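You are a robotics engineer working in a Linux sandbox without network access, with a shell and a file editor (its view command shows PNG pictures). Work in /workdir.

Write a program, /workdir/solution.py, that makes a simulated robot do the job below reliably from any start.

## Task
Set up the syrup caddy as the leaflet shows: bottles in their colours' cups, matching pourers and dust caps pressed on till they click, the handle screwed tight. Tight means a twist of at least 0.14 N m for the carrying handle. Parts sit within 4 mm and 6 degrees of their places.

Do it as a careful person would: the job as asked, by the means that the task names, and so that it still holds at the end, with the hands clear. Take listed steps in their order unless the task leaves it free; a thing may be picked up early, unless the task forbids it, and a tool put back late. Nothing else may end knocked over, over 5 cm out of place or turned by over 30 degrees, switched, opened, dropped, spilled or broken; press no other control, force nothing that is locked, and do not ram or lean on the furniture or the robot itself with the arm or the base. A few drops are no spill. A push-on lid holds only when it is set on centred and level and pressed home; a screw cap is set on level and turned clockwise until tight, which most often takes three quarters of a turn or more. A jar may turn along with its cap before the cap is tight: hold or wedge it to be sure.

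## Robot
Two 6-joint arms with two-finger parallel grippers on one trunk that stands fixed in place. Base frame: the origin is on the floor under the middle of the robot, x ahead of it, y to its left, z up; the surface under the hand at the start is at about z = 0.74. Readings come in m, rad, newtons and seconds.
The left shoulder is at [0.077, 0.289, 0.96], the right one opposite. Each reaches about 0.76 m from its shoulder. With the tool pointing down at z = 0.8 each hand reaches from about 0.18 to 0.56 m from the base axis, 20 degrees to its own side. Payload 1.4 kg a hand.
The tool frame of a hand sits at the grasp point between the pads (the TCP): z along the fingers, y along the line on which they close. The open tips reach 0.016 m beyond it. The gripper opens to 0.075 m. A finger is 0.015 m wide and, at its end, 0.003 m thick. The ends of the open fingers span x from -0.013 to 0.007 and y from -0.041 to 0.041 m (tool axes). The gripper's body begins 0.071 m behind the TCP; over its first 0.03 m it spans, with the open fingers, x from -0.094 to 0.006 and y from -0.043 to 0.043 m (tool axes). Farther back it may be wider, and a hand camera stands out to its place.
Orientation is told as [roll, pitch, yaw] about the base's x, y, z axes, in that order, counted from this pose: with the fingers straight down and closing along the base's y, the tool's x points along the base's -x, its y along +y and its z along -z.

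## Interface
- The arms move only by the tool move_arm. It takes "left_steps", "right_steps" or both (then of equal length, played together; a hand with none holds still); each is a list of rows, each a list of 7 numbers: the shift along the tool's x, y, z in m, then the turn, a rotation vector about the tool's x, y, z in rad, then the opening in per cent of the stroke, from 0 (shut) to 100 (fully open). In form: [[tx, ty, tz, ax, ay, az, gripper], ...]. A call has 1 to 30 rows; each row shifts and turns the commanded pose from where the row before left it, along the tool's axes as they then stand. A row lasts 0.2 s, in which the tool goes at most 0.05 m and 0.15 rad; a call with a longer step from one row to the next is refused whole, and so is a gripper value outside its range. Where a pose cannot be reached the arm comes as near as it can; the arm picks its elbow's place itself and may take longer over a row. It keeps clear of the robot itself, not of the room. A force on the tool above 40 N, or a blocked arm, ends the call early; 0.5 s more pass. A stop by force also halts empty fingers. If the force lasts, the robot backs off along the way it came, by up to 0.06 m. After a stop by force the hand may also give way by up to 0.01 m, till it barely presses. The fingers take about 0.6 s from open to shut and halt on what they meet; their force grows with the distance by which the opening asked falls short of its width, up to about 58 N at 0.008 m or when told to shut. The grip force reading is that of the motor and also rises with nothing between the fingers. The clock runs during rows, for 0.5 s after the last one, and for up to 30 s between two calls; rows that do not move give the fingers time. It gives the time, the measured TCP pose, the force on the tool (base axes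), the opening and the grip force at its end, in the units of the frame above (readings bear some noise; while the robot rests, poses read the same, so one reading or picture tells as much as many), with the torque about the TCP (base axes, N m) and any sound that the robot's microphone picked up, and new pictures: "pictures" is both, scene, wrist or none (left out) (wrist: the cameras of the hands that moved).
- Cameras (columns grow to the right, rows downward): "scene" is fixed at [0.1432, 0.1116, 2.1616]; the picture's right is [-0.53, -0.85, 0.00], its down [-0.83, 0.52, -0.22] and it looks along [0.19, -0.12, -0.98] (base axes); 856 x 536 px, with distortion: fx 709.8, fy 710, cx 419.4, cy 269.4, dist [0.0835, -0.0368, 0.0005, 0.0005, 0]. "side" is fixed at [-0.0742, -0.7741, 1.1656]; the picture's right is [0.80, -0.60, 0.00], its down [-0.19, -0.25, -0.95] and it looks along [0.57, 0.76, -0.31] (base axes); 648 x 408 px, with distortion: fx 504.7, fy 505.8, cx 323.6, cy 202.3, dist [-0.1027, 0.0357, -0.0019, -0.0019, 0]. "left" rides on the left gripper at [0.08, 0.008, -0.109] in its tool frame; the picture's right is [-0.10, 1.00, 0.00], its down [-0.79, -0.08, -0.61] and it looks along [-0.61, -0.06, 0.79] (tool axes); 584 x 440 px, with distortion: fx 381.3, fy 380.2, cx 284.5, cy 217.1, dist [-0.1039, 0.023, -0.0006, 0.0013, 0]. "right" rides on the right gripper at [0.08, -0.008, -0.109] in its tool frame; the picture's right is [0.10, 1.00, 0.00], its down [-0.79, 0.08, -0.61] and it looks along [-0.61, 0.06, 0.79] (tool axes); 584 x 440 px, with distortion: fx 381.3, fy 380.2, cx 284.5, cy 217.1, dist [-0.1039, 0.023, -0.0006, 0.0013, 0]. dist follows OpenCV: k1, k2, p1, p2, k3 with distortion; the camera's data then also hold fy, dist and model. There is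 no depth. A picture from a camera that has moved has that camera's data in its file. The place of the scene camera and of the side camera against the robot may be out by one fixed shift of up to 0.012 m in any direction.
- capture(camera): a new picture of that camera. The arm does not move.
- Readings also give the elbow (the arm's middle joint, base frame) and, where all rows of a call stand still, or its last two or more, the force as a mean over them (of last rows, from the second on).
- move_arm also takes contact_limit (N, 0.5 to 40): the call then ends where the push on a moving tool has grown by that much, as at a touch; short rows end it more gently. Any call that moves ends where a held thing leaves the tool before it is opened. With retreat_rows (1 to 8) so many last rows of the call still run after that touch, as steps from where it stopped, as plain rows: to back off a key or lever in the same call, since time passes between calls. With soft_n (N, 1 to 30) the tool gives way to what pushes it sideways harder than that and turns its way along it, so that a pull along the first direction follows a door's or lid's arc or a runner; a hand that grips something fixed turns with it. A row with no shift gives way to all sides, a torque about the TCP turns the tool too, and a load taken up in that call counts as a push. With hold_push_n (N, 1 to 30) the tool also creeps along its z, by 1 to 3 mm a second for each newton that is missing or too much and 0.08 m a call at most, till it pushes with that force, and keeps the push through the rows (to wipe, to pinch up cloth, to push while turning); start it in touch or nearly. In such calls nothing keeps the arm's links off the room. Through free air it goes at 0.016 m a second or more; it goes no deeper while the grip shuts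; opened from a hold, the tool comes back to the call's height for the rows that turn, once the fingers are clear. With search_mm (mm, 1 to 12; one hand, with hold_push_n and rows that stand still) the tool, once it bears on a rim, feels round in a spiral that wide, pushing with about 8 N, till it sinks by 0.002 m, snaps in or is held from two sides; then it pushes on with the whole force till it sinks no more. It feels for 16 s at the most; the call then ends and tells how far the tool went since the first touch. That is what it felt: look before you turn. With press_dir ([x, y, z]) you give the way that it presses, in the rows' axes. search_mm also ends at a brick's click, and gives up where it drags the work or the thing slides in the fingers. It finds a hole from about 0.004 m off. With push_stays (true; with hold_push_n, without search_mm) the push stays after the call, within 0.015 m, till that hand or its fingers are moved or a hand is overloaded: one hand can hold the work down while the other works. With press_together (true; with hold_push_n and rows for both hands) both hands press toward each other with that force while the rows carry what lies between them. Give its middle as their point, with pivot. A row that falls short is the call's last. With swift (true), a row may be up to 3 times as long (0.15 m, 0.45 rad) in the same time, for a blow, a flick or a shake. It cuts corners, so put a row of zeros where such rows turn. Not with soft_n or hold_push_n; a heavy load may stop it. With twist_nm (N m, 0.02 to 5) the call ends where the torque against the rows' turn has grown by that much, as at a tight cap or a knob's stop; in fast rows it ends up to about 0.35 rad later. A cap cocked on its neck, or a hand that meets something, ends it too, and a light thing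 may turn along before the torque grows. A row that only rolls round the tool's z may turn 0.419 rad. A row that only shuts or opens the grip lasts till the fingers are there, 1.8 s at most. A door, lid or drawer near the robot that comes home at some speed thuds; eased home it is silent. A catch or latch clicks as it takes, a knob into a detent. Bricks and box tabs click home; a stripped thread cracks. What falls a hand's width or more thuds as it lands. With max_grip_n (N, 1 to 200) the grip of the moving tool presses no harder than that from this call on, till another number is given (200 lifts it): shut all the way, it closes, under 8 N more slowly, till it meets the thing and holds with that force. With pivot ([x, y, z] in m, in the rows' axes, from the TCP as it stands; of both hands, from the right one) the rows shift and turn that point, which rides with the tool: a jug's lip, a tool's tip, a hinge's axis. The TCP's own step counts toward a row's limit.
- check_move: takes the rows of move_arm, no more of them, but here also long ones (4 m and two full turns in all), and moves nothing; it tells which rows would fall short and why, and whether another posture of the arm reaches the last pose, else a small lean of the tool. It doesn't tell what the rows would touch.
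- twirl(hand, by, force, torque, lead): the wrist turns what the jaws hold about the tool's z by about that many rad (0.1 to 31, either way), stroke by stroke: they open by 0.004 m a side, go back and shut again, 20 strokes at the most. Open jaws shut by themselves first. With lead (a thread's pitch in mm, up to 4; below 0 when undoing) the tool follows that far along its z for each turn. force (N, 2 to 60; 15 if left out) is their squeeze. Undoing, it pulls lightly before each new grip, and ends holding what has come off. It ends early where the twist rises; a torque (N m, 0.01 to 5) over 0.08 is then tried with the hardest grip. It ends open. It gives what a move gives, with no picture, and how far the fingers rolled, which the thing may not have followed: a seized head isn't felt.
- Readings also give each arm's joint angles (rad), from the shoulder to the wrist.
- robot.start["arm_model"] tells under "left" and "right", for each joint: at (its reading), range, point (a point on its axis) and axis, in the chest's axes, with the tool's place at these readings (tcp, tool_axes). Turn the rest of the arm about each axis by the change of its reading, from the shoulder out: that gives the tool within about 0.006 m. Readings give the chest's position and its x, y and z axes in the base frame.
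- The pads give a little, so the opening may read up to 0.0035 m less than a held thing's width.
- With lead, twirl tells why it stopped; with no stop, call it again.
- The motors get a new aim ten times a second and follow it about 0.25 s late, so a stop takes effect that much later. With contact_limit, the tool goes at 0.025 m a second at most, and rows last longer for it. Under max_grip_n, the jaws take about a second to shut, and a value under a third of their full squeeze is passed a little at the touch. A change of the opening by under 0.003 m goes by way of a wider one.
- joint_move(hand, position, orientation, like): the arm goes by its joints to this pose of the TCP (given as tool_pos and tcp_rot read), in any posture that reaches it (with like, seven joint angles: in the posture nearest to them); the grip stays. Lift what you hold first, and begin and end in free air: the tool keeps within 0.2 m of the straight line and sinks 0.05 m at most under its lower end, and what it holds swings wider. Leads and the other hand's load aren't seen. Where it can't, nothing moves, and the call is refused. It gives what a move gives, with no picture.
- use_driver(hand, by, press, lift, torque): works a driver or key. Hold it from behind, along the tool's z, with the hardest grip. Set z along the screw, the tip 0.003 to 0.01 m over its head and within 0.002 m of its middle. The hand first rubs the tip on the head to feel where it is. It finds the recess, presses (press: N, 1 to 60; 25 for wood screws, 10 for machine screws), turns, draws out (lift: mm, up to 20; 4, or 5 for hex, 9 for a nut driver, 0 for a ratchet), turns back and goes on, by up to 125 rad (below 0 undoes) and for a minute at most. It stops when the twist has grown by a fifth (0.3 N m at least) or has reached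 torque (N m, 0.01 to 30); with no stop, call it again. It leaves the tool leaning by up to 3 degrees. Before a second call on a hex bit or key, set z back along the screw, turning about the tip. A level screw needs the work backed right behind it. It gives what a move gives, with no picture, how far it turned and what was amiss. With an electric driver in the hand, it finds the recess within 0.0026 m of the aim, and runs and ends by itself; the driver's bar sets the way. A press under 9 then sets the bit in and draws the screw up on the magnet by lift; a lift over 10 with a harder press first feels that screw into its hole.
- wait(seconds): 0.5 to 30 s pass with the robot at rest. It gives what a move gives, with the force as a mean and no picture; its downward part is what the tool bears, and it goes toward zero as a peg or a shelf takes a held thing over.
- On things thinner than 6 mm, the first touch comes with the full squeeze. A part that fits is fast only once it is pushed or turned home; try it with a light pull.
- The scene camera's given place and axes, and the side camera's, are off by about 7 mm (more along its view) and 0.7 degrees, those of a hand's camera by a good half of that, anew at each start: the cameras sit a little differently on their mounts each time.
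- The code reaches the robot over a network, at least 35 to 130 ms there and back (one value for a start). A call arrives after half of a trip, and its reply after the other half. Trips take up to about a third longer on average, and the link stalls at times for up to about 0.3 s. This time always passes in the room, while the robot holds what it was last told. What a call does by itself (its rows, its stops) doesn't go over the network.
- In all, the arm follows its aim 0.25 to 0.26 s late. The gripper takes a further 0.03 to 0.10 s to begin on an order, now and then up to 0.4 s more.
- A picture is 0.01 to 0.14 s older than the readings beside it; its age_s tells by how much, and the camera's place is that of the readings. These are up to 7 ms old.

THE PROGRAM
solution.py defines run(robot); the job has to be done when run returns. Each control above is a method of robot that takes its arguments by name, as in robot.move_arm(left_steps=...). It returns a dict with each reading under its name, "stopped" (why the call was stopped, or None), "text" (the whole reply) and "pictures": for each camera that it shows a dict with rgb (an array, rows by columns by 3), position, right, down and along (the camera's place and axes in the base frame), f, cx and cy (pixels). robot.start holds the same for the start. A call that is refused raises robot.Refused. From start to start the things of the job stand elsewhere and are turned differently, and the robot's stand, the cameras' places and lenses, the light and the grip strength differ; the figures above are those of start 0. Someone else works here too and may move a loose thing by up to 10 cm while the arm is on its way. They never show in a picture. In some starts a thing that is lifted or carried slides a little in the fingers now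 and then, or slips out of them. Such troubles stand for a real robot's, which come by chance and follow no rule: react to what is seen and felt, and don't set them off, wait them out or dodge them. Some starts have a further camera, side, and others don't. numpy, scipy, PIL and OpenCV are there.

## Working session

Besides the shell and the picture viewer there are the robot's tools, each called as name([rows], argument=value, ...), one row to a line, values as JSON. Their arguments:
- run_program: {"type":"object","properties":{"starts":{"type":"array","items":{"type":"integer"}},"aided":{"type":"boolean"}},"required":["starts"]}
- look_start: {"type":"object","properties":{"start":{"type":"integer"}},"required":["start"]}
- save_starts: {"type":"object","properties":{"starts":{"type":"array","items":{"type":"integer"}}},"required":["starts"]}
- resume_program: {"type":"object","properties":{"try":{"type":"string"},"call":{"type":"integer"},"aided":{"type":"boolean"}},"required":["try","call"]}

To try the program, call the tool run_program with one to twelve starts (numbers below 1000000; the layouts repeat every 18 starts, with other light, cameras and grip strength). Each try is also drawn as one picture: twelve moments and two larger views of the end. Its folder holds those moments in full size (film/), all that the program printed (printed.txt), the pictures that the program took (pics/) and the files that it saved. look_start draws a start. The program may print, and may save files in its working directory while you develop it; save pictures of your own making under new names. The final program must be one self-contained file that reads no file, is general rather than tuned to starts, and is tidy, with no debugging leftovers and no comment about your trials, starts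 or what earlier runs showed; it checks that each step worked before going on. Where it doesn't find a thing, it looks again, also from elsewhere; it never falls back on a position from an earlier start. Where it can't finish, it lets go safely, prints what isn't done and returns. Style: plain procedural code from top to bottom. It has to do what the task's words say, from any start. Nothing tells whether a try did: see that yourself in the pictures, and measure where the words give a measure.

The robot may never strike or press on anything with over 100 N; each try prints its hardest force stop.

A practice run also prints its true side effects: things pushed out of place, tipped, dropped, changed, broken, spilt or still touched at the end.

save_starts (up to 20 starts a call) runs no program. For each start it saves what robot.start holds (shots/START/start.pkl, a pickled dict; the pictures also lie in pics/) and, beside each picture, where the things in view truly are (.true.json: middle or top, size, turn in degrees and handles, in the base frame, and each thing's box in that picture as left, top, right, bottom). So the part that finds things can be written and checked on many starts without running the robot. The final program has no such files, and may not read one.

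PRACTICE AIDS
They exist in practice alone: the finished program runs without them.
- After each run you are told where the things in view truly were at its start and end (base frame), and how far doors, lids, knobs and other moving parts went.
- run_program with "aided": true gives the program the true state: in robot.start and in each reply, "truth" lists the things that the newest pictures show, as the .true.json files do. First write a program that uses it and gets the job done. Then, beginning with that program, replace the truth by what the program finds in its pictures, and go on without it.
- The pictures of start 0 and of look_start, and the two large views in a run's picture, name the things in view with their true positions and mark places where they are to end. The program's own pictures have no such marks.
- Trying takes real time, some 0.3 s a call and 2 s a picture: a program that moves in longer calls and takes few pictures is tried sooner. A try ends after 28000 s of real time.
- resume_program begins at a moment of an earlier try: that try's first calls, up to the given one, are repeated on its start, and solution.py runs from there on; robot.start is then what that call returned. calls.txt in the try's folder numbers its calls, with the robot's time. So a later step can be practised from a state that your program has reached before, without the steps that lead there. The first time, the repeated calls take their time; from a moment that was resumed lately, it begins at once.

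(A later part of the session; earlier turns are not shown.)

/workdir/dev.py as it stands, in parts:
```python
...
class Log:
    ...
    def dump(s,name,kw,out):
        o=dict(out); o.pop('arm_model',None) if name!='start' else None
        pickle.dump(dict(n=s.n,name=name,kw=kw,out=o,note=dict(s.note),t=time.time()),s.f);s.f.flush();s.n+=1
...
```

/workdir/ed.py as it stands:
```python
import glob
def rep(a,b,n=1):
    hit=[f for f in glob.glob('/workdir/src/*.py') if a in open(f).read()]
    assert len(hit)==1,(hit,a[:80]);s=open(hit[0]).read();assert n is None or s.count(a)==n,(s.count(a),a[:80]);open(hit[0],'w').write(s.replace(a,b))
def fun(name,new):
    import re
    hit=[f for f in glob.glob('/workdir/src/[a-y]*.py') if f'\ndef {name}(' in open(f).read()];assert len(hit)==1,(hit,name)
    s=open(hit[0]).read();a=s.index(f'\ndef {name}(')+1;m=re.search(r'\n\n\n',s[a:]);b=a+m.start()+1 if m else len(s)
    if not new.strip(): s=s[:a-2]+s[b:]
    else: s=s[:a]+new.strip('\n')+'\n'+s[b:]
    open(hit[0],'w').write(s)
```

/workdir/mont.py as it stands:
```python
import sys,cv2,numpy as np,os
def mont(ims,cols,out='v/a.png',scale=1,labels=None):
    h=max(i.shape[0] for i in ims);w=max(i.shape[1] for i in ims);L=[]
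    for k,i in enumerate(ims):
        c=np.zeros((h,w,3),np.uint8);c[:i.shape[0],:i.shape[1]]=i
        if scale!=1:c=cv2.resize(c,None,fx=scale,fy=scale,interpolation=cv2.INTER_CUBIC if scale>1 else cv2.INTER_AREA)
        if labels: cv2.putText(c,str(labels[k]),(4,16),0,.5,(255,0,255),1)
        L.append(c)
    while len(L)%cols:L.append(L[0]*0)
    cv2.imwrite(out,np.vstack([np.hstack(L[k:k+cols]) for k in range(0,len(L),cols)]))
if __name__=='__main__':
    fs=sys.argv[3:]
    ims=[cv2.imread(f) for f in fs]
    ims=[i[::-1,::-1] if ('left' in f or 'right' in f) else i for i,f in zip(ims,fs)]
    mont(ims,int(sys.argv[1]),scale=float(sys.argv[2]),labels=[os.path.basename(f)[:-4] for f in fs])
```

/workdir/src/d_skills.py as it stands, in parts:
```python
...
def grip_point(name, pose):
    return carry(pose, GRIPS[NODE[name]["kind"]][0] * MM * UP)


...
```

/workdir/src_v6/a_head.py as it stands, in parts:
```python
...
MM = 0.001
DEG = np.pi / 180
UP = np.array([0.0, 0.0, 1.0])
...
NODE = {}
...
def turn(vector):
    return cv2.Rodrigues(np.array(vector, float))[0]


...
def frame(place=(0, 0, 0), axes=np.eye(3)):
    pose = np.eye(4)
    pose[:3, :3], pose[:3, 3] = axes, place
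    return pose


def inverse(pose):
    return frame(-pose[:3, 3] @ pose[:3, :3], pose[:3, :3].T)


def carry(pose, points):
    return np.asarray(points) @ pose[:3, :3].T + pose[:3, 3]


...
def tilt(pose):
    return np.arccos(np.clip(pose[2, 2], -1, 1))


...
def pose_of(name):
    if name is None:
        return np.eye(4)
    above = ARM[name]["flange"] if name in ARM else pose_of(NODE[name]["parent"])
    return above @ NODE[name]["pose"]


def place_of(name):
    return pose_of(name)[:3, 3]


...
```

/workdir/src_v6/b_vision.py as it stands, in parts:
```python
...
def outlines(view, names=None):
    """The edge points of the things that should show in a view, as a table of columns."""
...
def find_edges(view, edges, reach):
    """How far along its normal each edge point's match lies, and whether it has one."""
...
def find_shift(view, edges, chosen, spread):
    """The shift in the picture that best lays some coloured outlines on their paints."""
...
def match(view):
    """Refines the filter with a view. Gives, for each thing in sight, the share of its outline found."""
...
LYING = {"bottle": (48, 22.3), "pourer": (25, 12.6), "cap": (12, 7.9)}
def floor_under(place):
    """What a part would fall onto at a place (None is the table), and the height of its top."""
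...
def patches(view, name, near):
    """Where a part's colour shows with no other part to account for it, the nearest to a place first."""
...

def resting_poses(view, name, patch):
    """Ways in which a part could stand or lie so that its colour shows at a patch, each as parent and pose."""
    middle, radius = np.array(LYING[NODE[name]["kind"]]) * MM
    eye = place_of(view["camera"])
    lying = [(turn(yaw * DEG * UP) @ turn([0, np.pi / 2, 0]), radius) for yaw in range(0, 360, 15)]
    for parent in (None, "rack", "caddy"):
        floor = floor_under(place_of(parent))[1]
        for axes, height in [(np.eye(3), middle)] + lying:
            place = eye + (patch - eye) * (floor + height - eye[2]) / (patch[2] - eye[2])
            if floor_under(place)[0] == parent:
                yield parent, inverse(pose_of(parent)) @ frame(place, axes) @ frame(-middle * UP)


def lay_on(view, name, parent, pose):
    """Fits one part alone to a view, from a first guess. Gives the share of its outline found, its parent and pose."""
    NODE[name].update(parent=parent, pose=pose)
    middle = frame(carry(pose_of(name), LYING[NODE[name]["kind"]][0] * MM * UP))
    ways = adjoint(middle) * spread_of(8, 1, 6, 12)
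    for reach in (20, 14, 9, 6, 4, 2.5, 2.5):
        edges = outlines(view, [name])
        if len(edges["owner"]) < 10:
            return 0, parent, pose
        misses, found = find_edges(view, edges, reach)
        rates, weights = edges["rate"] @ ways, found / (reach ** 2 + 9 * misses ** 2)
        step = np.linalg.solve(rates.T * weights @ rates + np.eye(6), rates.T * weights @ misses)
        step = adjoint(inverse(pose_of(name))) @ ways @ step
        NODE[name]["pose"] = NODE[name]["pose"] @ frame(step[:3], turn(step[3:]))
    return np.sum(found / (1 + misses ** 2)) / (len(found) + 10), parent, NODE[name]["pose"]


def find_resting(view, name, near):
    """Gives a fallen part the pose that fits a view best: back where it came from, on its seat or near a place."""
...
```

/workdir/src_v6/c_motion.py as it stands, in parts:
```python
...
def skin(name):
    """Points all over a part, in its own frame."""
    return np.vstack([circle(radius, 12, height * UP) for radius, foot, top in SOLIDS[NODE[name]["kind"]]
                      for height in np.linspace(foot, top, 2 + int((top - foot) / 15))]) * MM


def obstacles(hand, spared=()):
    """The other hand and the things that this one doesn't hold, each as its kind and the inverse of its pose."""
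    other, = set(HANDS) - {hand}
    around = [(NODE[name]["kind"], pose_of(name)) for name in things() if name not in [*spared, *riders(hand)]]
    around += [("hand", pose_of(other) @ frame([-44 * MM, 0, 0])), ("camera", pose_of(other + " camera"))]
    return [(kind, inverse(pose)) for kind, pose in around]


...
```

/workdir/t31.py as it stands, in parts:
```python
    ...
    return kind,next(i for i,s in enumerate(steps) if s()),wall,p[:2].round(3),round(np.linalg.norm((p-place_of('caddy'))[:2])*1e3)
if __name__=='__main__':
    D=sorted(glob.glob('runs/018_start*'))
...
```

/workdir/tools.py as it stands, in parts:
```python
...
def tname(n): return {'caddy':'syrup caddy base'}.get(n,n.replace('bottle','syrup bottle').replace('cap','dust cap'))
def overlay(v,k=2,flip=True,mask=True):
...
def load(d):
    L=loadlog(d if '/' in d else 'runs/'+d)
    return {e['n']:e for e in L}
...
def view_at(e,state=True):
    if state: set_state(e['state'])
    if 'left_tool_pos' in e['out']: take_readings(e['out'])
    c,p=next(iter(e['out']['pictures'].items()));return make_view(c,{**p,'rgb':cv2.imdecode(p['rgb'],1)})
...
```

```bash
cd /workdir && cat > e3.py <<'E'
from ed import *
fun('resting_poses','''
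def resting_poses(view, name, patch):
    """Ways in which a part could stand, lie or lean so that its colour shows at a patch, each as parent and pose."""
    middle, eye = frame(-LYING[NODE[name]["kind"]][0] * MM * UP), place_of(view["camera"])
    turns = [(0, 0)] + [(yaw, 90) for yaw in range(0, 360, 15)]
    turns += [(yaw, slant) for yaw in range(0, 360, 30) for slant in (35, 67, 113)]
    for yaw, slant in np.array(turns) * DEG:
        pose = frame(axes=turn(yaw * UP) @ turn([0, slant, 0])) @ middle
        for parent in (None, "rack", "caddy"):
            height = floor_under(place_of(parent))[1] - lowest(name, pose)[2]
            rested = frame(eye + (patch - eye) * (height - eye[2]) / (patch[2] - eye[2])) @ pose
            if parent in [floor_under(place)[0] for place in (lowest(name, rested), grip_point(name, rested))]:
                yield parent, inverse(pose_of(parent)) @ rested
''')
rep('''def obstacles(hand, spared=()):''','''def lowest(name, pose):
    return min(carry(pose, skin(name)), key=lambda point: point[2])


def obstacles(hand, spared=()):''')
E
python3 e3.py; cat > t32.py <<'E'
exec(open('/workdir/tools.py').read())
import re
def note(*a): pass
# replay every inspect sequence of the drop tests
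for d in sorted(glob.glob('runs/016_start*'))+['runs/017_start36']:
    N=open(d+'/notes.txt',errors='ignore').read().split('\n')
    ev=[(int(l.split()[0]),' '.join(l.split()[2:4])) for l in N if ' resting ' in l]
    if not ev: continue
    L=load(d);last=(-99,'')
    for n,name in ev:
        if n-last[0]<40 and name==last[1]: continue
        last=(n,name)
        v=view_at(L[n]);t=time.time();find_resting(v,name,place_of(name));dt=time.time()-t
        out=[]
        for k in (n,n+3):
            if k!=n:
                if not L.get(k,{'out':{}})['out'].get('pictures'): break
                v=view_at(L[k],False)
            s=match(v).get(name,0);T={t['name']:t for t in L[k]['out'].get('truth') or []}.get(tname(name))
            mid={"bottle":61,"pourer":35,"cap":12.4}[NODE[name]['kind']]
            out.append('%.2f tilt %.0f'%(s,tilt(pose_of(name))/DEG)+(' / %d %s'%(T['tilt'],((carry(pose_of(name),[0,0,mid*MM])-T['centre'])*1e3).round().astype(int)) if T else ''))
        print(d[5:],n,name,'%.0fs'%dt,NODE[name]['parent'],' | '.join(out),flush=True)
E
time python3 t32.py
```

```text
016_start10 233 red bottle 4s None 0.48 tilt 40 / 0 [ 0 -7  3] | 0.00 tilt 39 / 0 [-12  -6   3]
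016_start10 306 purple pourer 4s None 1.00 tilt 94 / 93 [-6 -7  0] | 0.00 tilt 94 / 93 [-6 -7  0]
016_start10 403 blue pourer 3s None 1.00 tilt 93 / 93 [-5 -8  1] | 0.59 tilt 93 / 93 [-6 -8  1]
016_start10 455 blue pourer 3s None 0.94 tilt 94 / 93 [-6 -6  1] | 0.00 tilt 94 / 93 [-6 -6  1]
016_start10 499 red pourer 3s None 0.93 tilt 94 / 93 [-7 -6  1] | 0.19 tilt 94 / 93 [-7 -6  1]
016_start10 695 red cap 3s None 1.00 tilt 0 / 0 [-6 -7  1] | 0.06 tilt 0 / 0 [-6 -7  1]
016_start10 772 yellow cap 2s rack 0.94 tilt 28 / 34 [-8 -8  1] | 0.34 tilt 27 / 34 [-8 -8  1]
016_start10 814 yellow cap 2s rack 1.00 tilt 29 / 34 [-8 -8  1] | 0.17 tilt 29 / 34 [-8 -8  1]
016_start13 229 red bottle 4s None 0.56 tilt 1 / 0 [-11   4  -2] | 0.03 tilt 1 / 0 [-11   4  -2]
016_start13 387 yellow pourer 3s None 0.79 tilt 0 / 0 [-12   3  -1] | 0.00 tilt 0 / 0 [-12   3  -1]
016_start13 460 red pourer 3s None 0.91 tilt 94 / 93 [-12   2   0] | 0.16 tilt 94 / 93 [-12   2   0]
016_start13 524 green pourer 5s rack 0.89 tilt 94 / 93 [-13   2   1] | 0.11 tilt 94 / 93 [-13   2   1]
016_start13 641 purple cap 3s None 1.00 tilt 90 / 90 [-11   2   1] | 0.12 tilt 90 / 90 [-11   2   1]
016_start13 732 green cap 3s rack 1.00 tilt 0 / 0 [-12   2   0] | 0.13 tilt 0 / 0 [-12   2   0]
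016_start23 229 red bottle 5s None 0.06 tilt 33 / 0 [-2  8  2] | 0.36 tilt 38 / 0 [-3  9  2]
016_start23 271 red bottle 5s None 0.03 tilt 35 / 70 [-10   7  22] | 0.02 tilt 35 / 70 [-10   8  24]
016_start23 353 purple pourer 3s None 0.89 tilt 94 / 93 [10 13  0] | 0.18 tilt 94 / 93 [10 13  0]
016_start23 396 yellow pourer 5s rack 0.83 tilt 0 / 0 [ 7 17  0] | 0.00 tilt 0 / 0 [ 7 17  0]
016_start23 521 blue cap 3s None 1.00 tilt 0 / 0 [ 5 14  1] | 0.50 tilt 1 / 0 [ 5 14  1]
016_start23 564 green cap 3s rack 1.00 tilt 1 / 0 [11 15  0] | 0.50 tilt 0 / 0 [11 15  0]
016_start3 232 purple bottle 4s None 0.43 tilt 38 / 0 [ 3 -4  2] | 0.00 tilt 38 / 90 [-64 -36  41]
016_start3 421 purple pourer 4s rack 0.95 tilt 0 / 0 [-8 -8  1] | 0.00 tilt 0 / 0 [-8 -8  1]
016_start3 498 yellow pourer 4s rack 0.76 tilt 92 / 93 [-11 -10   1] | 0.18 tilt 92 / 93 [-11 -10   1]
016_start3 576 red pourer 4s None 0.82 tilt 94 / 93 [-13  -8   0] | 0.12 tilt 94 / 93 [-13  -8   0]
016_start3 700 blue cap 3s None 1.00 tilt 0 / 0 [-12 -10   1] | 0.48 tilt 0 / 0 [-12 -10   1]
016_start3 781 purple cap 3s None 0.88 tilt 90 / 89 [-14 -11   0] | 0.16 tilt 90 / 89 [-14 -11   0]
016_start3 824 yellow cap 3s None 0.86 tilt 30 / 88 [-20 -13   8] | 0.08 tilt 30 / 88 [-20 -13   8]
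016_start5 230 purple bottle 4s None 0.63 tilt 1 / 0 [-9 15 -2] | 0.05 tilt 1 / 0 [-9 15 -2]
016_start5 348 purple pourer 4s rack 0.94 tilt 0 / 0 [ 8 15  0] | 0.04 tilt 0 / 0 [ 8 15  0]
016_start5 430 yellow pourer 4s None 1.00 tilt 94 / 93 [ 3 16  0] | 0.30 tilt 94 / 93 [ 3 16  1]
016_start5 577 green pourer 3s rack 1.00 tilt 0 / 0 [11 15  1] | 0.00 tilt 0 / 0 [11 15  1]
016_start5 657 blue cap 3s None 0.97 tilt 0 / 0 [ 6 15  1] | 0.24 tilt 0 / 0 [ 6 15  1]
016_start5 737 yellow cap 3s None 0.97 tilt 0 / 0 [ 7 15  1] | 0.29 tilt 0 / 0 [ 7 15  1]
016_start5 821 red cap 3s None 1.00 tilt 1 / 0 [ 6 10  1] | 0.11 tilt 1 / 0 [ 6 10  1]
real	2m15.432s
user	2m30.319s
sys	0m0.522s
```

```bash
cd /workdir && python3 - <<'E'
exec(open('/workdir/tools.py').read())
ims=[]
for d,ns in (('016_start10',(233,236)),('016_start23',(229,271,274)),('016_start3',(232,235,824))):
    L=load(d)
    for n in ns:
        c,p=next(iter(L[n]['out']['pictures'].items()));im=cv2.imdecode(p['rgb'],1)[::-1,::-1,::-1].copy();cv2.putText(im,f'{d} {n}',(10,30),0,.9,(0,0,255),2);ims.append(cv2.resize(im,None,fx=.65,fy=.65))
cv2.imwrite('v/a.png',np.vstack([np.hstack(ims[:4]),np.hstack(ims[4:])]))
E
```

```text
(no output)
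```

View /workdir/v/a.png

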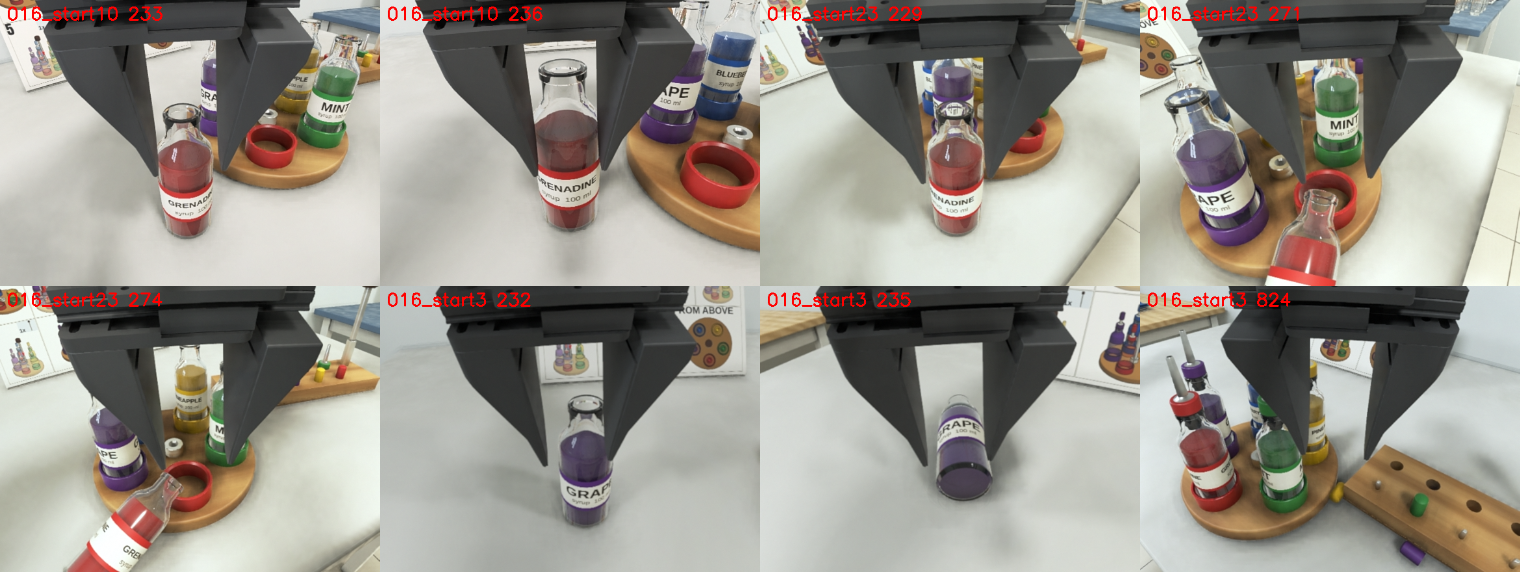

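```bash
cd /workdir && cat > t33.py <<'E'
exec(open('/workdir/tools.py').read())
def note(*a): pass
C=[]
for d in sorted(glob.glob('runs/016_start*'))+['runs/017_start36']:
    N=open(d+'/notes.txt',errors='ignore').read().split('\n')
    ev=[(int(l.split()[0]),' '.join(l.split()[2:4])) for l in N if ' resting ' in l]
    if not ev: continue
    L=load(d)
    for n,name in ev:
        seq=[L[k] for k in range(n,n+4) if k in L]
        C.append((d[5:],n,name,seq))
pickle.dump(C,open('falls.pkl','wb'));print(len(C))
E
python3 t33.py; cat > t34.py <<'E'
exec(open('/workdir/tools.py').read())
def note(*a): pass
ims=[]
for d,n,name,seq in pickle.load(open('falls.pkl','rb')):
    if 'bottle' not in name: continue
    v=view_at(seq[0]);T={t['name']:t for t in seq[0]['out'].get('truth') or []}.get(tname(name))
    P=patches(v,name,place_of(name))
    if not P: print(d,n,'no patch');continue
    G=list(resting_poses(v,name,P[0]));F=[lay_on(v,name,*g) for g in G]
    tl=[round(tilt(pose_of(g[0])@g[1])/DEG) for g in G]
    print(d,n,T and T['tilt'],{t:round(max(f[0] for f,u in zip(F,tl) if u==t),2) for t in sorted(set(tl))})
    if T and T['tilt']==0 and len(ims)<8:
        for g in (G[0],F[0][1:]):
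            NODE[name].update(parent=g[0],pose=g[1]);ims.append(overlay(v,2,mask=False)[150:880,380:760])
cv2.imwrite('v/a.png',cv2.resize(np.hstack(ims),None,fx=.62,fy=.62,interpolation=cv2.INTER_AREA))
E
python3 t34.py | sed 's/np.float64//g'
```

```text
65
016_start10 233 0 {0: (0.12), 35: (0.38), 67: (0.15), 90: (0.13), 113: (0.13)}
016_start10 236 0 {0: (0.5), 35: (0.15), 67: (0.1), 90: (0.12), 113: (0.09)}
016_start13 229 0 {0: (0.52), 35: (0.34), 67: (0.18), 90: (0.17), 113: (0.15)}
016_start23 229 0 {0: (0.18), 35: (0.31), 67: (0.23), 90: (0.15), 113: (0.15)}
016_start23 232 0 {0: (0.16), 35: (0.32), 67: (0.16), 90: (0.14), 113: (0.16)}
016_start23 235 0 {0: (0.09), 35: (0.28), 67: (0.18), 90: (0.12), 113: (0.17)}
016_start23 238 0 {0: (0.49), 35: (0.13), 67: (0.13), 90: (0.13), 113: (0.14)}
016_start23 241 70 {0: (0.13), 35: (0.43), 67: (0.17), 90: (0.19), 113: (0.23)}
016_start23 244 70 {0: (0.07), 35: (0.25), 67: (0.6), 90: (0.14), 113: (0.27)}
016_start23 247 70 {0: (0.15), 35: (0.37), 67: (0.19), 90: (0.17), 113: (0.27)}
016_start23 250 70 {0: (0.14), 35: (0.42), 67: (0.21), 90: (0.19), 113: (0.25)}
016_start23 259 70 {0: (0.16), 35: (0.17), 67: (0.49), 90: (0.33), 113: (0.39)}
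016_start23 262 70 {0: (0.07), 35: (0.21), 67: (0.62), 90: (0.29), 113: (0.3)}
016_start23 265 70 {0: (0.15), 35: (0.17), 67: (0.5), 90: (0.27), 113: (0.33)}
016_start23 268 70 {0: (0.15), 35: (0.12), 67: (0.46), 90: (0.22), 113: (0.39)}
016_start23 271 70 {0: (0.15), 35: (0.42), 67: (0.17), 90: (0.2), 113: (0.21)}
016_start23 274 70 {0: (0.07), 35: (0.24), 67: (0.62), 90: (0.14), 113: (0.31)}
016_start23 277 70 {0: (0.16), 35: (0.41), 67: (0.19), 90: (0.16), 113: (0.27)}
016_start23 280 70 {0: (0.12), 35: (0.43), 67: (0.17), 90: (0.18), 113: (0.2)}
016_start3 232 0 {0: (0.26), 35: (0.31), 67: (0.17), 90: (0.17), 113: (0.13)}
016_start3 235 90 {0: (0.1), 35: (0.22), 67: (0.23), 90: (0.43), 113: (0.23)}
016_start5 230 0 {0: (0.52), 35: (0.3), 67: (0.19), 90: (0.15), 113: (0.17)}
```

View /workdir/v/a.png

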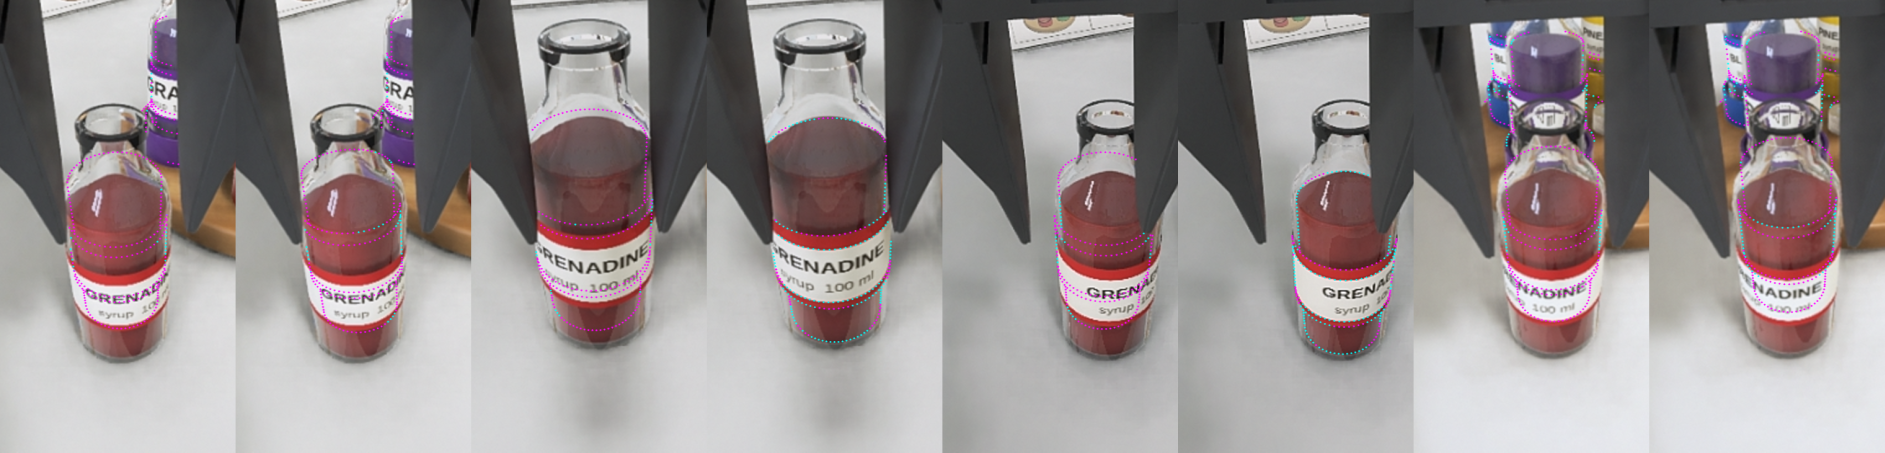

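```bash
cd /workdir && cat > e4.py <<'E'
from ed import *
rep('''    for reach in (20, 14, 9, 6, 4, 2.5, 2.5):
        edges = outlines(view, [name])
        if len(edges["owner"]) < 10:
            return 0, parent, pose
        misses, found = find_edges(view, edges, reach)
        rates, weights = edges["rate"] @ ways, found / (reach ** 2 + 9 * misses ** 2)
''','''    for reach in (24, 14, 9, 6, 4, 2.5, 2.5):
        edges = outlines(view, [name])
        if edges["coloured"].sum() < 10:
            return 0, parent, pose
        misses, found = find_edges(view, edges, reach)
        rates, weights = edges["rate"] @ ways, found / (reach ** 2 + 9 * misses ** 2)
        if reach > 20:
            misses, weights = edges["normal"] @ find_shift(view, edges, edges["coloured"], reach), 0.02
''')
E
python3 e4.py; cat > t35.py <<'E'
exec(open('/workdir/tools.py').read())
from multiprocessing import Pool
def note(*a): pass
C=pickle.load(open('falls.pkl','rb'))
def one(i):
    d,n,name,seq=C[i]
    v=view_at(seq[0]);T={t['name']:t for t in seq[0]['out'].get('truth') or []}.get(tname(name))
    P=patches(v,name,place_of(name));t0=time.time()
    if not P: return f'{d} {n} no patch'
    G=list(resting_poses(v,name,P[0]));F=[lay_on(v,name,*g) for g in G]
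    tl=[round(tilt(pose_of(g[0])@g[1])/DEG) for g in G];o={}
    for t in sorted(set(tl)):
        f=max((f for f,u in zip(F,tl) if u==t),key=lambda f:f[0]);o[t]='%.2f@%d'%(f[0],tilt(pose_of(f[1])@f[2])/DEG)
    return f"{d[4:]} {n} {name} {time.time()-t0:.0f}s true {T and T['tilt']}: "+' '.join(o.values())+' -> '+max(o.values())
if __name__=='__main__':
    cv2.setNumThreads(1)
    with Pool(2) as P: print('\n'.join(P.map(one,[i for i in range(len(C)) if sys.argv[1] in C[i][2]],1)))
E
time OMP_NUM_THREADS=1 python3 t35.py ' '
```

```text
start10 233 red bottle 5s true 0: 0.55@1 0.43@38 0.16@72 0.14@91 0.13@108 -> 0.55@1
start10 236 red bottle 5s true 0: 0.50@1 0.20@41 0.13@58 0.13@87 0.11@107 -> 0.50@1
start10 306 purple pourer 5s true 93: 0.18@3 0.38@39 0.32@67 0.73@94 0.45@112 -> 0.73@94
start10 403 blue pourer 3s true 93: 0.14@6 0.41@38 0.39@70 0.72@92 0.53@105 -> 0.72@92
start10 455 blue pourer 4s true 93: 0.18@7 0.23@31 0.46@62 0.71@93 0.34@113 -> 0.71@93
start10 461 blue pourer 4s true 93: 0.16@2 0.25@31 0.30@62 0.54@93 0.42@119 -> 0.54@93
start10 499 red pourer 4s true 93: 0.09@3 0.25@35 0.29@85 0.75@94 0.43@116 -> 0.75@94
start10 695 red cap 3s true 0: 0.76@0 0.55@29 0.69@74 0.67@83 0.65@105 -> 0.76@0
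start10 772 yellow cap 3s true 34: 0.54@13 0.69@29 0.61@69 0.54@96 0.65@110 -> 0.69@29
start10 778 yellow cap 3s true 34: 0.29@21 0.77@33 0.52@71 0.48@86 0.67@108 -> 0.77@33
start10 784 yellow cap 3s true 34: 0.52@15 0.73@29 0.58@69 0.47@98 0.68@110 -> 0.73@29
start10 790 yellow cap 3s true 34: 0.45@22 0.70@33 0.52@71 0.51@98 0.71@111 -> 0.71@111
start10 802 yellow cap 3s true 34: 0.52@13 0.69@32 0.59@69 0.52@96 0.65@111 -> 0.69@32
start10 808 yellow cap 3s true 34: 0.37@22 0.76@33 0.50@71 0.49@99 0.68@109 -> 0.76@33
start10 814 yellow cap 3s true 34: 0.52@15 0.74@29 0.56@69 0.45@97 0.68@110 -> 0.74@29
start10 820 yellow cap 3s true 34: 0.40@21 0.71@33 0.50@71 0.50@98 0.67@110 -> 0.71@33
start13 229 red bottle 5s true 0: 0.56@1 0.33@35 0.17@68 0.20@91 0.15@113 -> 0.56@1
start13 387 yellow pourer 3s true 0: 0.68@0 0.44@24 0.34@67 0.28@84 0.33@113 -> 0.68@0
start13 460 red pourer 4s true 93: 0.14@1 0.21@35 0.31@70 0.73@93 0.37@112 -> 0.73@93
start13 483 red pourer 4s true 93: 0.15@5 0.19@34 0.38@72 0.65@95 0.38@113 -> 0.65@95
start13 524 green pourer 6s true 93: 0.21@6 0.25@46 0.34@65 0.62@93 0.54@102 -> 0.62@93
start13 559 green pourer 4s true 93: 0.14@3 0.28@34 0.35@76 0.68@93 0.52@110 -> 0.68@93
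start13 641 purple cap 3s true 90: 0.21@5 0.64@47 0.70@67 0.79@89 0.69@109 -> 0.79@89
start13 732 green cap 3s true 0: 0.80@0 0.53@31 0.61@79 0.68@88 0.56@101 -> 0.80@0
start23 229 red bottle 6s true 0: 0.56@1 0.32@33 0.18@66 0.19@96 0.16@106 -> 0.56@1
start23 232 red bottle 6s true 0: 0.53@1 0.34@35 0.20@70 0.17@89 0.18@115 -> 0.53@1
start23 235 red bottle 6s true 0: 0.51@1 0.30@34 0.18@65 0.17@95 0.19@118 -> 0.51@1
start23 238 red bottle 6s true 0: 0.49@1 0.37@43 0.14@70 0.15@89 0.11@115 -> 0.49@1
start23 241 red bottle 7s true 70: 0.13@2 0.43@34 0.45@70 0.21@103 0.32@104 -> 0.45@70
start23 244 red bottle 6s true 70: 0.07@6 0.41@36 0.61@68 0.25@96 0.39@113 -> 0.61@68
start23 247 red bottle 7s true 70: 0.13@15 0.37@34 0.60@70 0.19@102 0.36@102 -> 0.60@70
start23 250 red bottle 7s true 70: 0.13@7 0.42@34 0.42@69 0.22@102 0.30@103 -> 0.42@69
start23 259 red bottle 6s true 70: 0.11@3 0.30@34 0.48@71 0.28@107 0.39@110 -> 0.48@71
start23 262 red bottle 6s true 70: 0.05@5 0.17@42 0.63@70 0.35@97 0.31@109 -> 0.63@70
start23 265 red bottle 6s true 70: 0.15@0 0.34@31 0.45@69 0.22@101 0.33@112 -> 0.45@69
start23 268 red bottle 6s true 70: 0.14@2 0.32@32 0.36@71 0.21@99 0.31@109 -> 0.36@71
start23 271 red bottle 6s true 70: 0.13@3 0.42@34 0.45@69 0.21@102 0.32@103 -> 0.45@69
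start23 274 red bottle 5s true 70: 0.06@3 0.37@37 0.63@68 0.27@94 0.40@113 -> 0.63@68
start23 277 red bottle 6s true 70: 0.10@12 0.40@34 0.60@69 0.18@102 0.35@102 -> 0.60@69
start23 280 red bottle 6s true 70: 0.14@3 0.44@34 0.45@69 0.22@102 0.31@103 -> 0.45@69
start23 353 purple pourer 4s true 93: 0.12@3 0.21@34 0.30@70 0.71@93 0.29@109 -> 0.71@93
start23 365 purple pourer 4s true 93: 0.13@5 0.21@36 0.29@66 0.72@94 0.31@106 -> 0.72@94
start23 396 yellow pourer 5s true 0: 0.71@0 0.50@23 0.40@59 0.30@94 0.46@115 -> 0.71@0
start23 521 blue cap 4s true 0: 0.60@1 0.46@30 0.50@68 0.49@92 0.55@110 -> 0.60@1
start23 535 blue cap 4s true 0: 0.60@1 0.46@31 0.59@70 0.50@87 0.56@109 -> 0.60@1
start23 564 green cap 3s true 0: 0.80@2 0.48@26 0.58@79 0.70@91 0.52@101 -> 0.80@2
start3 232 purple bottle 5s true 0: 0.52@1 0.32@35 0.17@63 0.16@91 0.17@117 -> 0.52@1
start3 235 purple bottle 5s true 90: 0.13@2 0.14@30 0.17@64 0.43@90 0.22@118 -> 0.43@90
start3 421 purple pourer 4s true 0: 0.77@0 0.46@28 0.30@68 0.32@90 0.35@112 -> 0.77@0
start3 498 yellow pourer 4s true 93: 0.12@4 0.17@34 0.29@68 0.70@91 0.36@115 -> 0.70@91
start3 576 red pourer 4s true 93: 0.15@1 0.18@38 0.25@61 0.67@94 0.40@121 -> 0.67@94
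start3 700 blue cap 3s true 0: 0.75@0 0.54@29 0.68@74 0.64@84 0.64@106 -> 0.75@0
start3 781 purple cap 3s true 89: 0.17@6 0.57@40 0.65@62 0.68@92 0.64@110 -> 0.68@92
start3 793 purple cap 3s true 89: 0.19@6 0.58@39 0.64@66 0.70@92 0.63@111 -> 0.70@92
start3 824 yellow cap 3s true 88: 0.37@5 0.42@34 0.38@69 0.44@88 0.43@111 -> 0.44@88
start3 836 yellow cap 3s true 88: 0.39@5 0.47@33 0.38@67 0.43@91 0.41@111 -> 0.47@33
start5 230 purple bottle 5s true 0: 0.55@0 0.41@38 0.23@66 0.17@87 0.16@112 -> 0.55@0
start5 348 purple pourer 4s true 0: 0.71@0 0.51@27 0.25@62 0.32@93 0.28@115 -> 0.71@0
start5 430 yellow pourer 4s true 93: 0.08@2 0.29@35 0.33@75 0.64@94 0.52@115 -> 0.64@94
start5 577 green pourer 3s true 0: 0.75@0 0.46@31 0.27@63 0.30@90 0.36@115 -> 0.75@0
start5 583 green pourer 3s true 0: 0.78@1 0.47@39 0.21@68 0.46@87 0.31@117 -> 0.78@1
start5 657 blue cap 3s true 0: 0.72@1 0.55@27 0.67@73 0.62@85 0.63@107 -> 0.72@1
start5 737 yellow cap 3s true 0: 0.70@0 0.53@25 0.64@73 0.62@85 0.60@106 -> 0.70@0
start5 821 red cap 3s true 0: 0.75@0 0.57@34 0.68@73 0.63@83 0.64@107 -> 0.75@0
start5 842 red cap 3s true 0: 0.75@1 0.59@32 0.67@73 0.64@84 0.63@106 -> 0.75@1
real	2m22.735s
user	4m38.214s
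sys	0m2.265s
```

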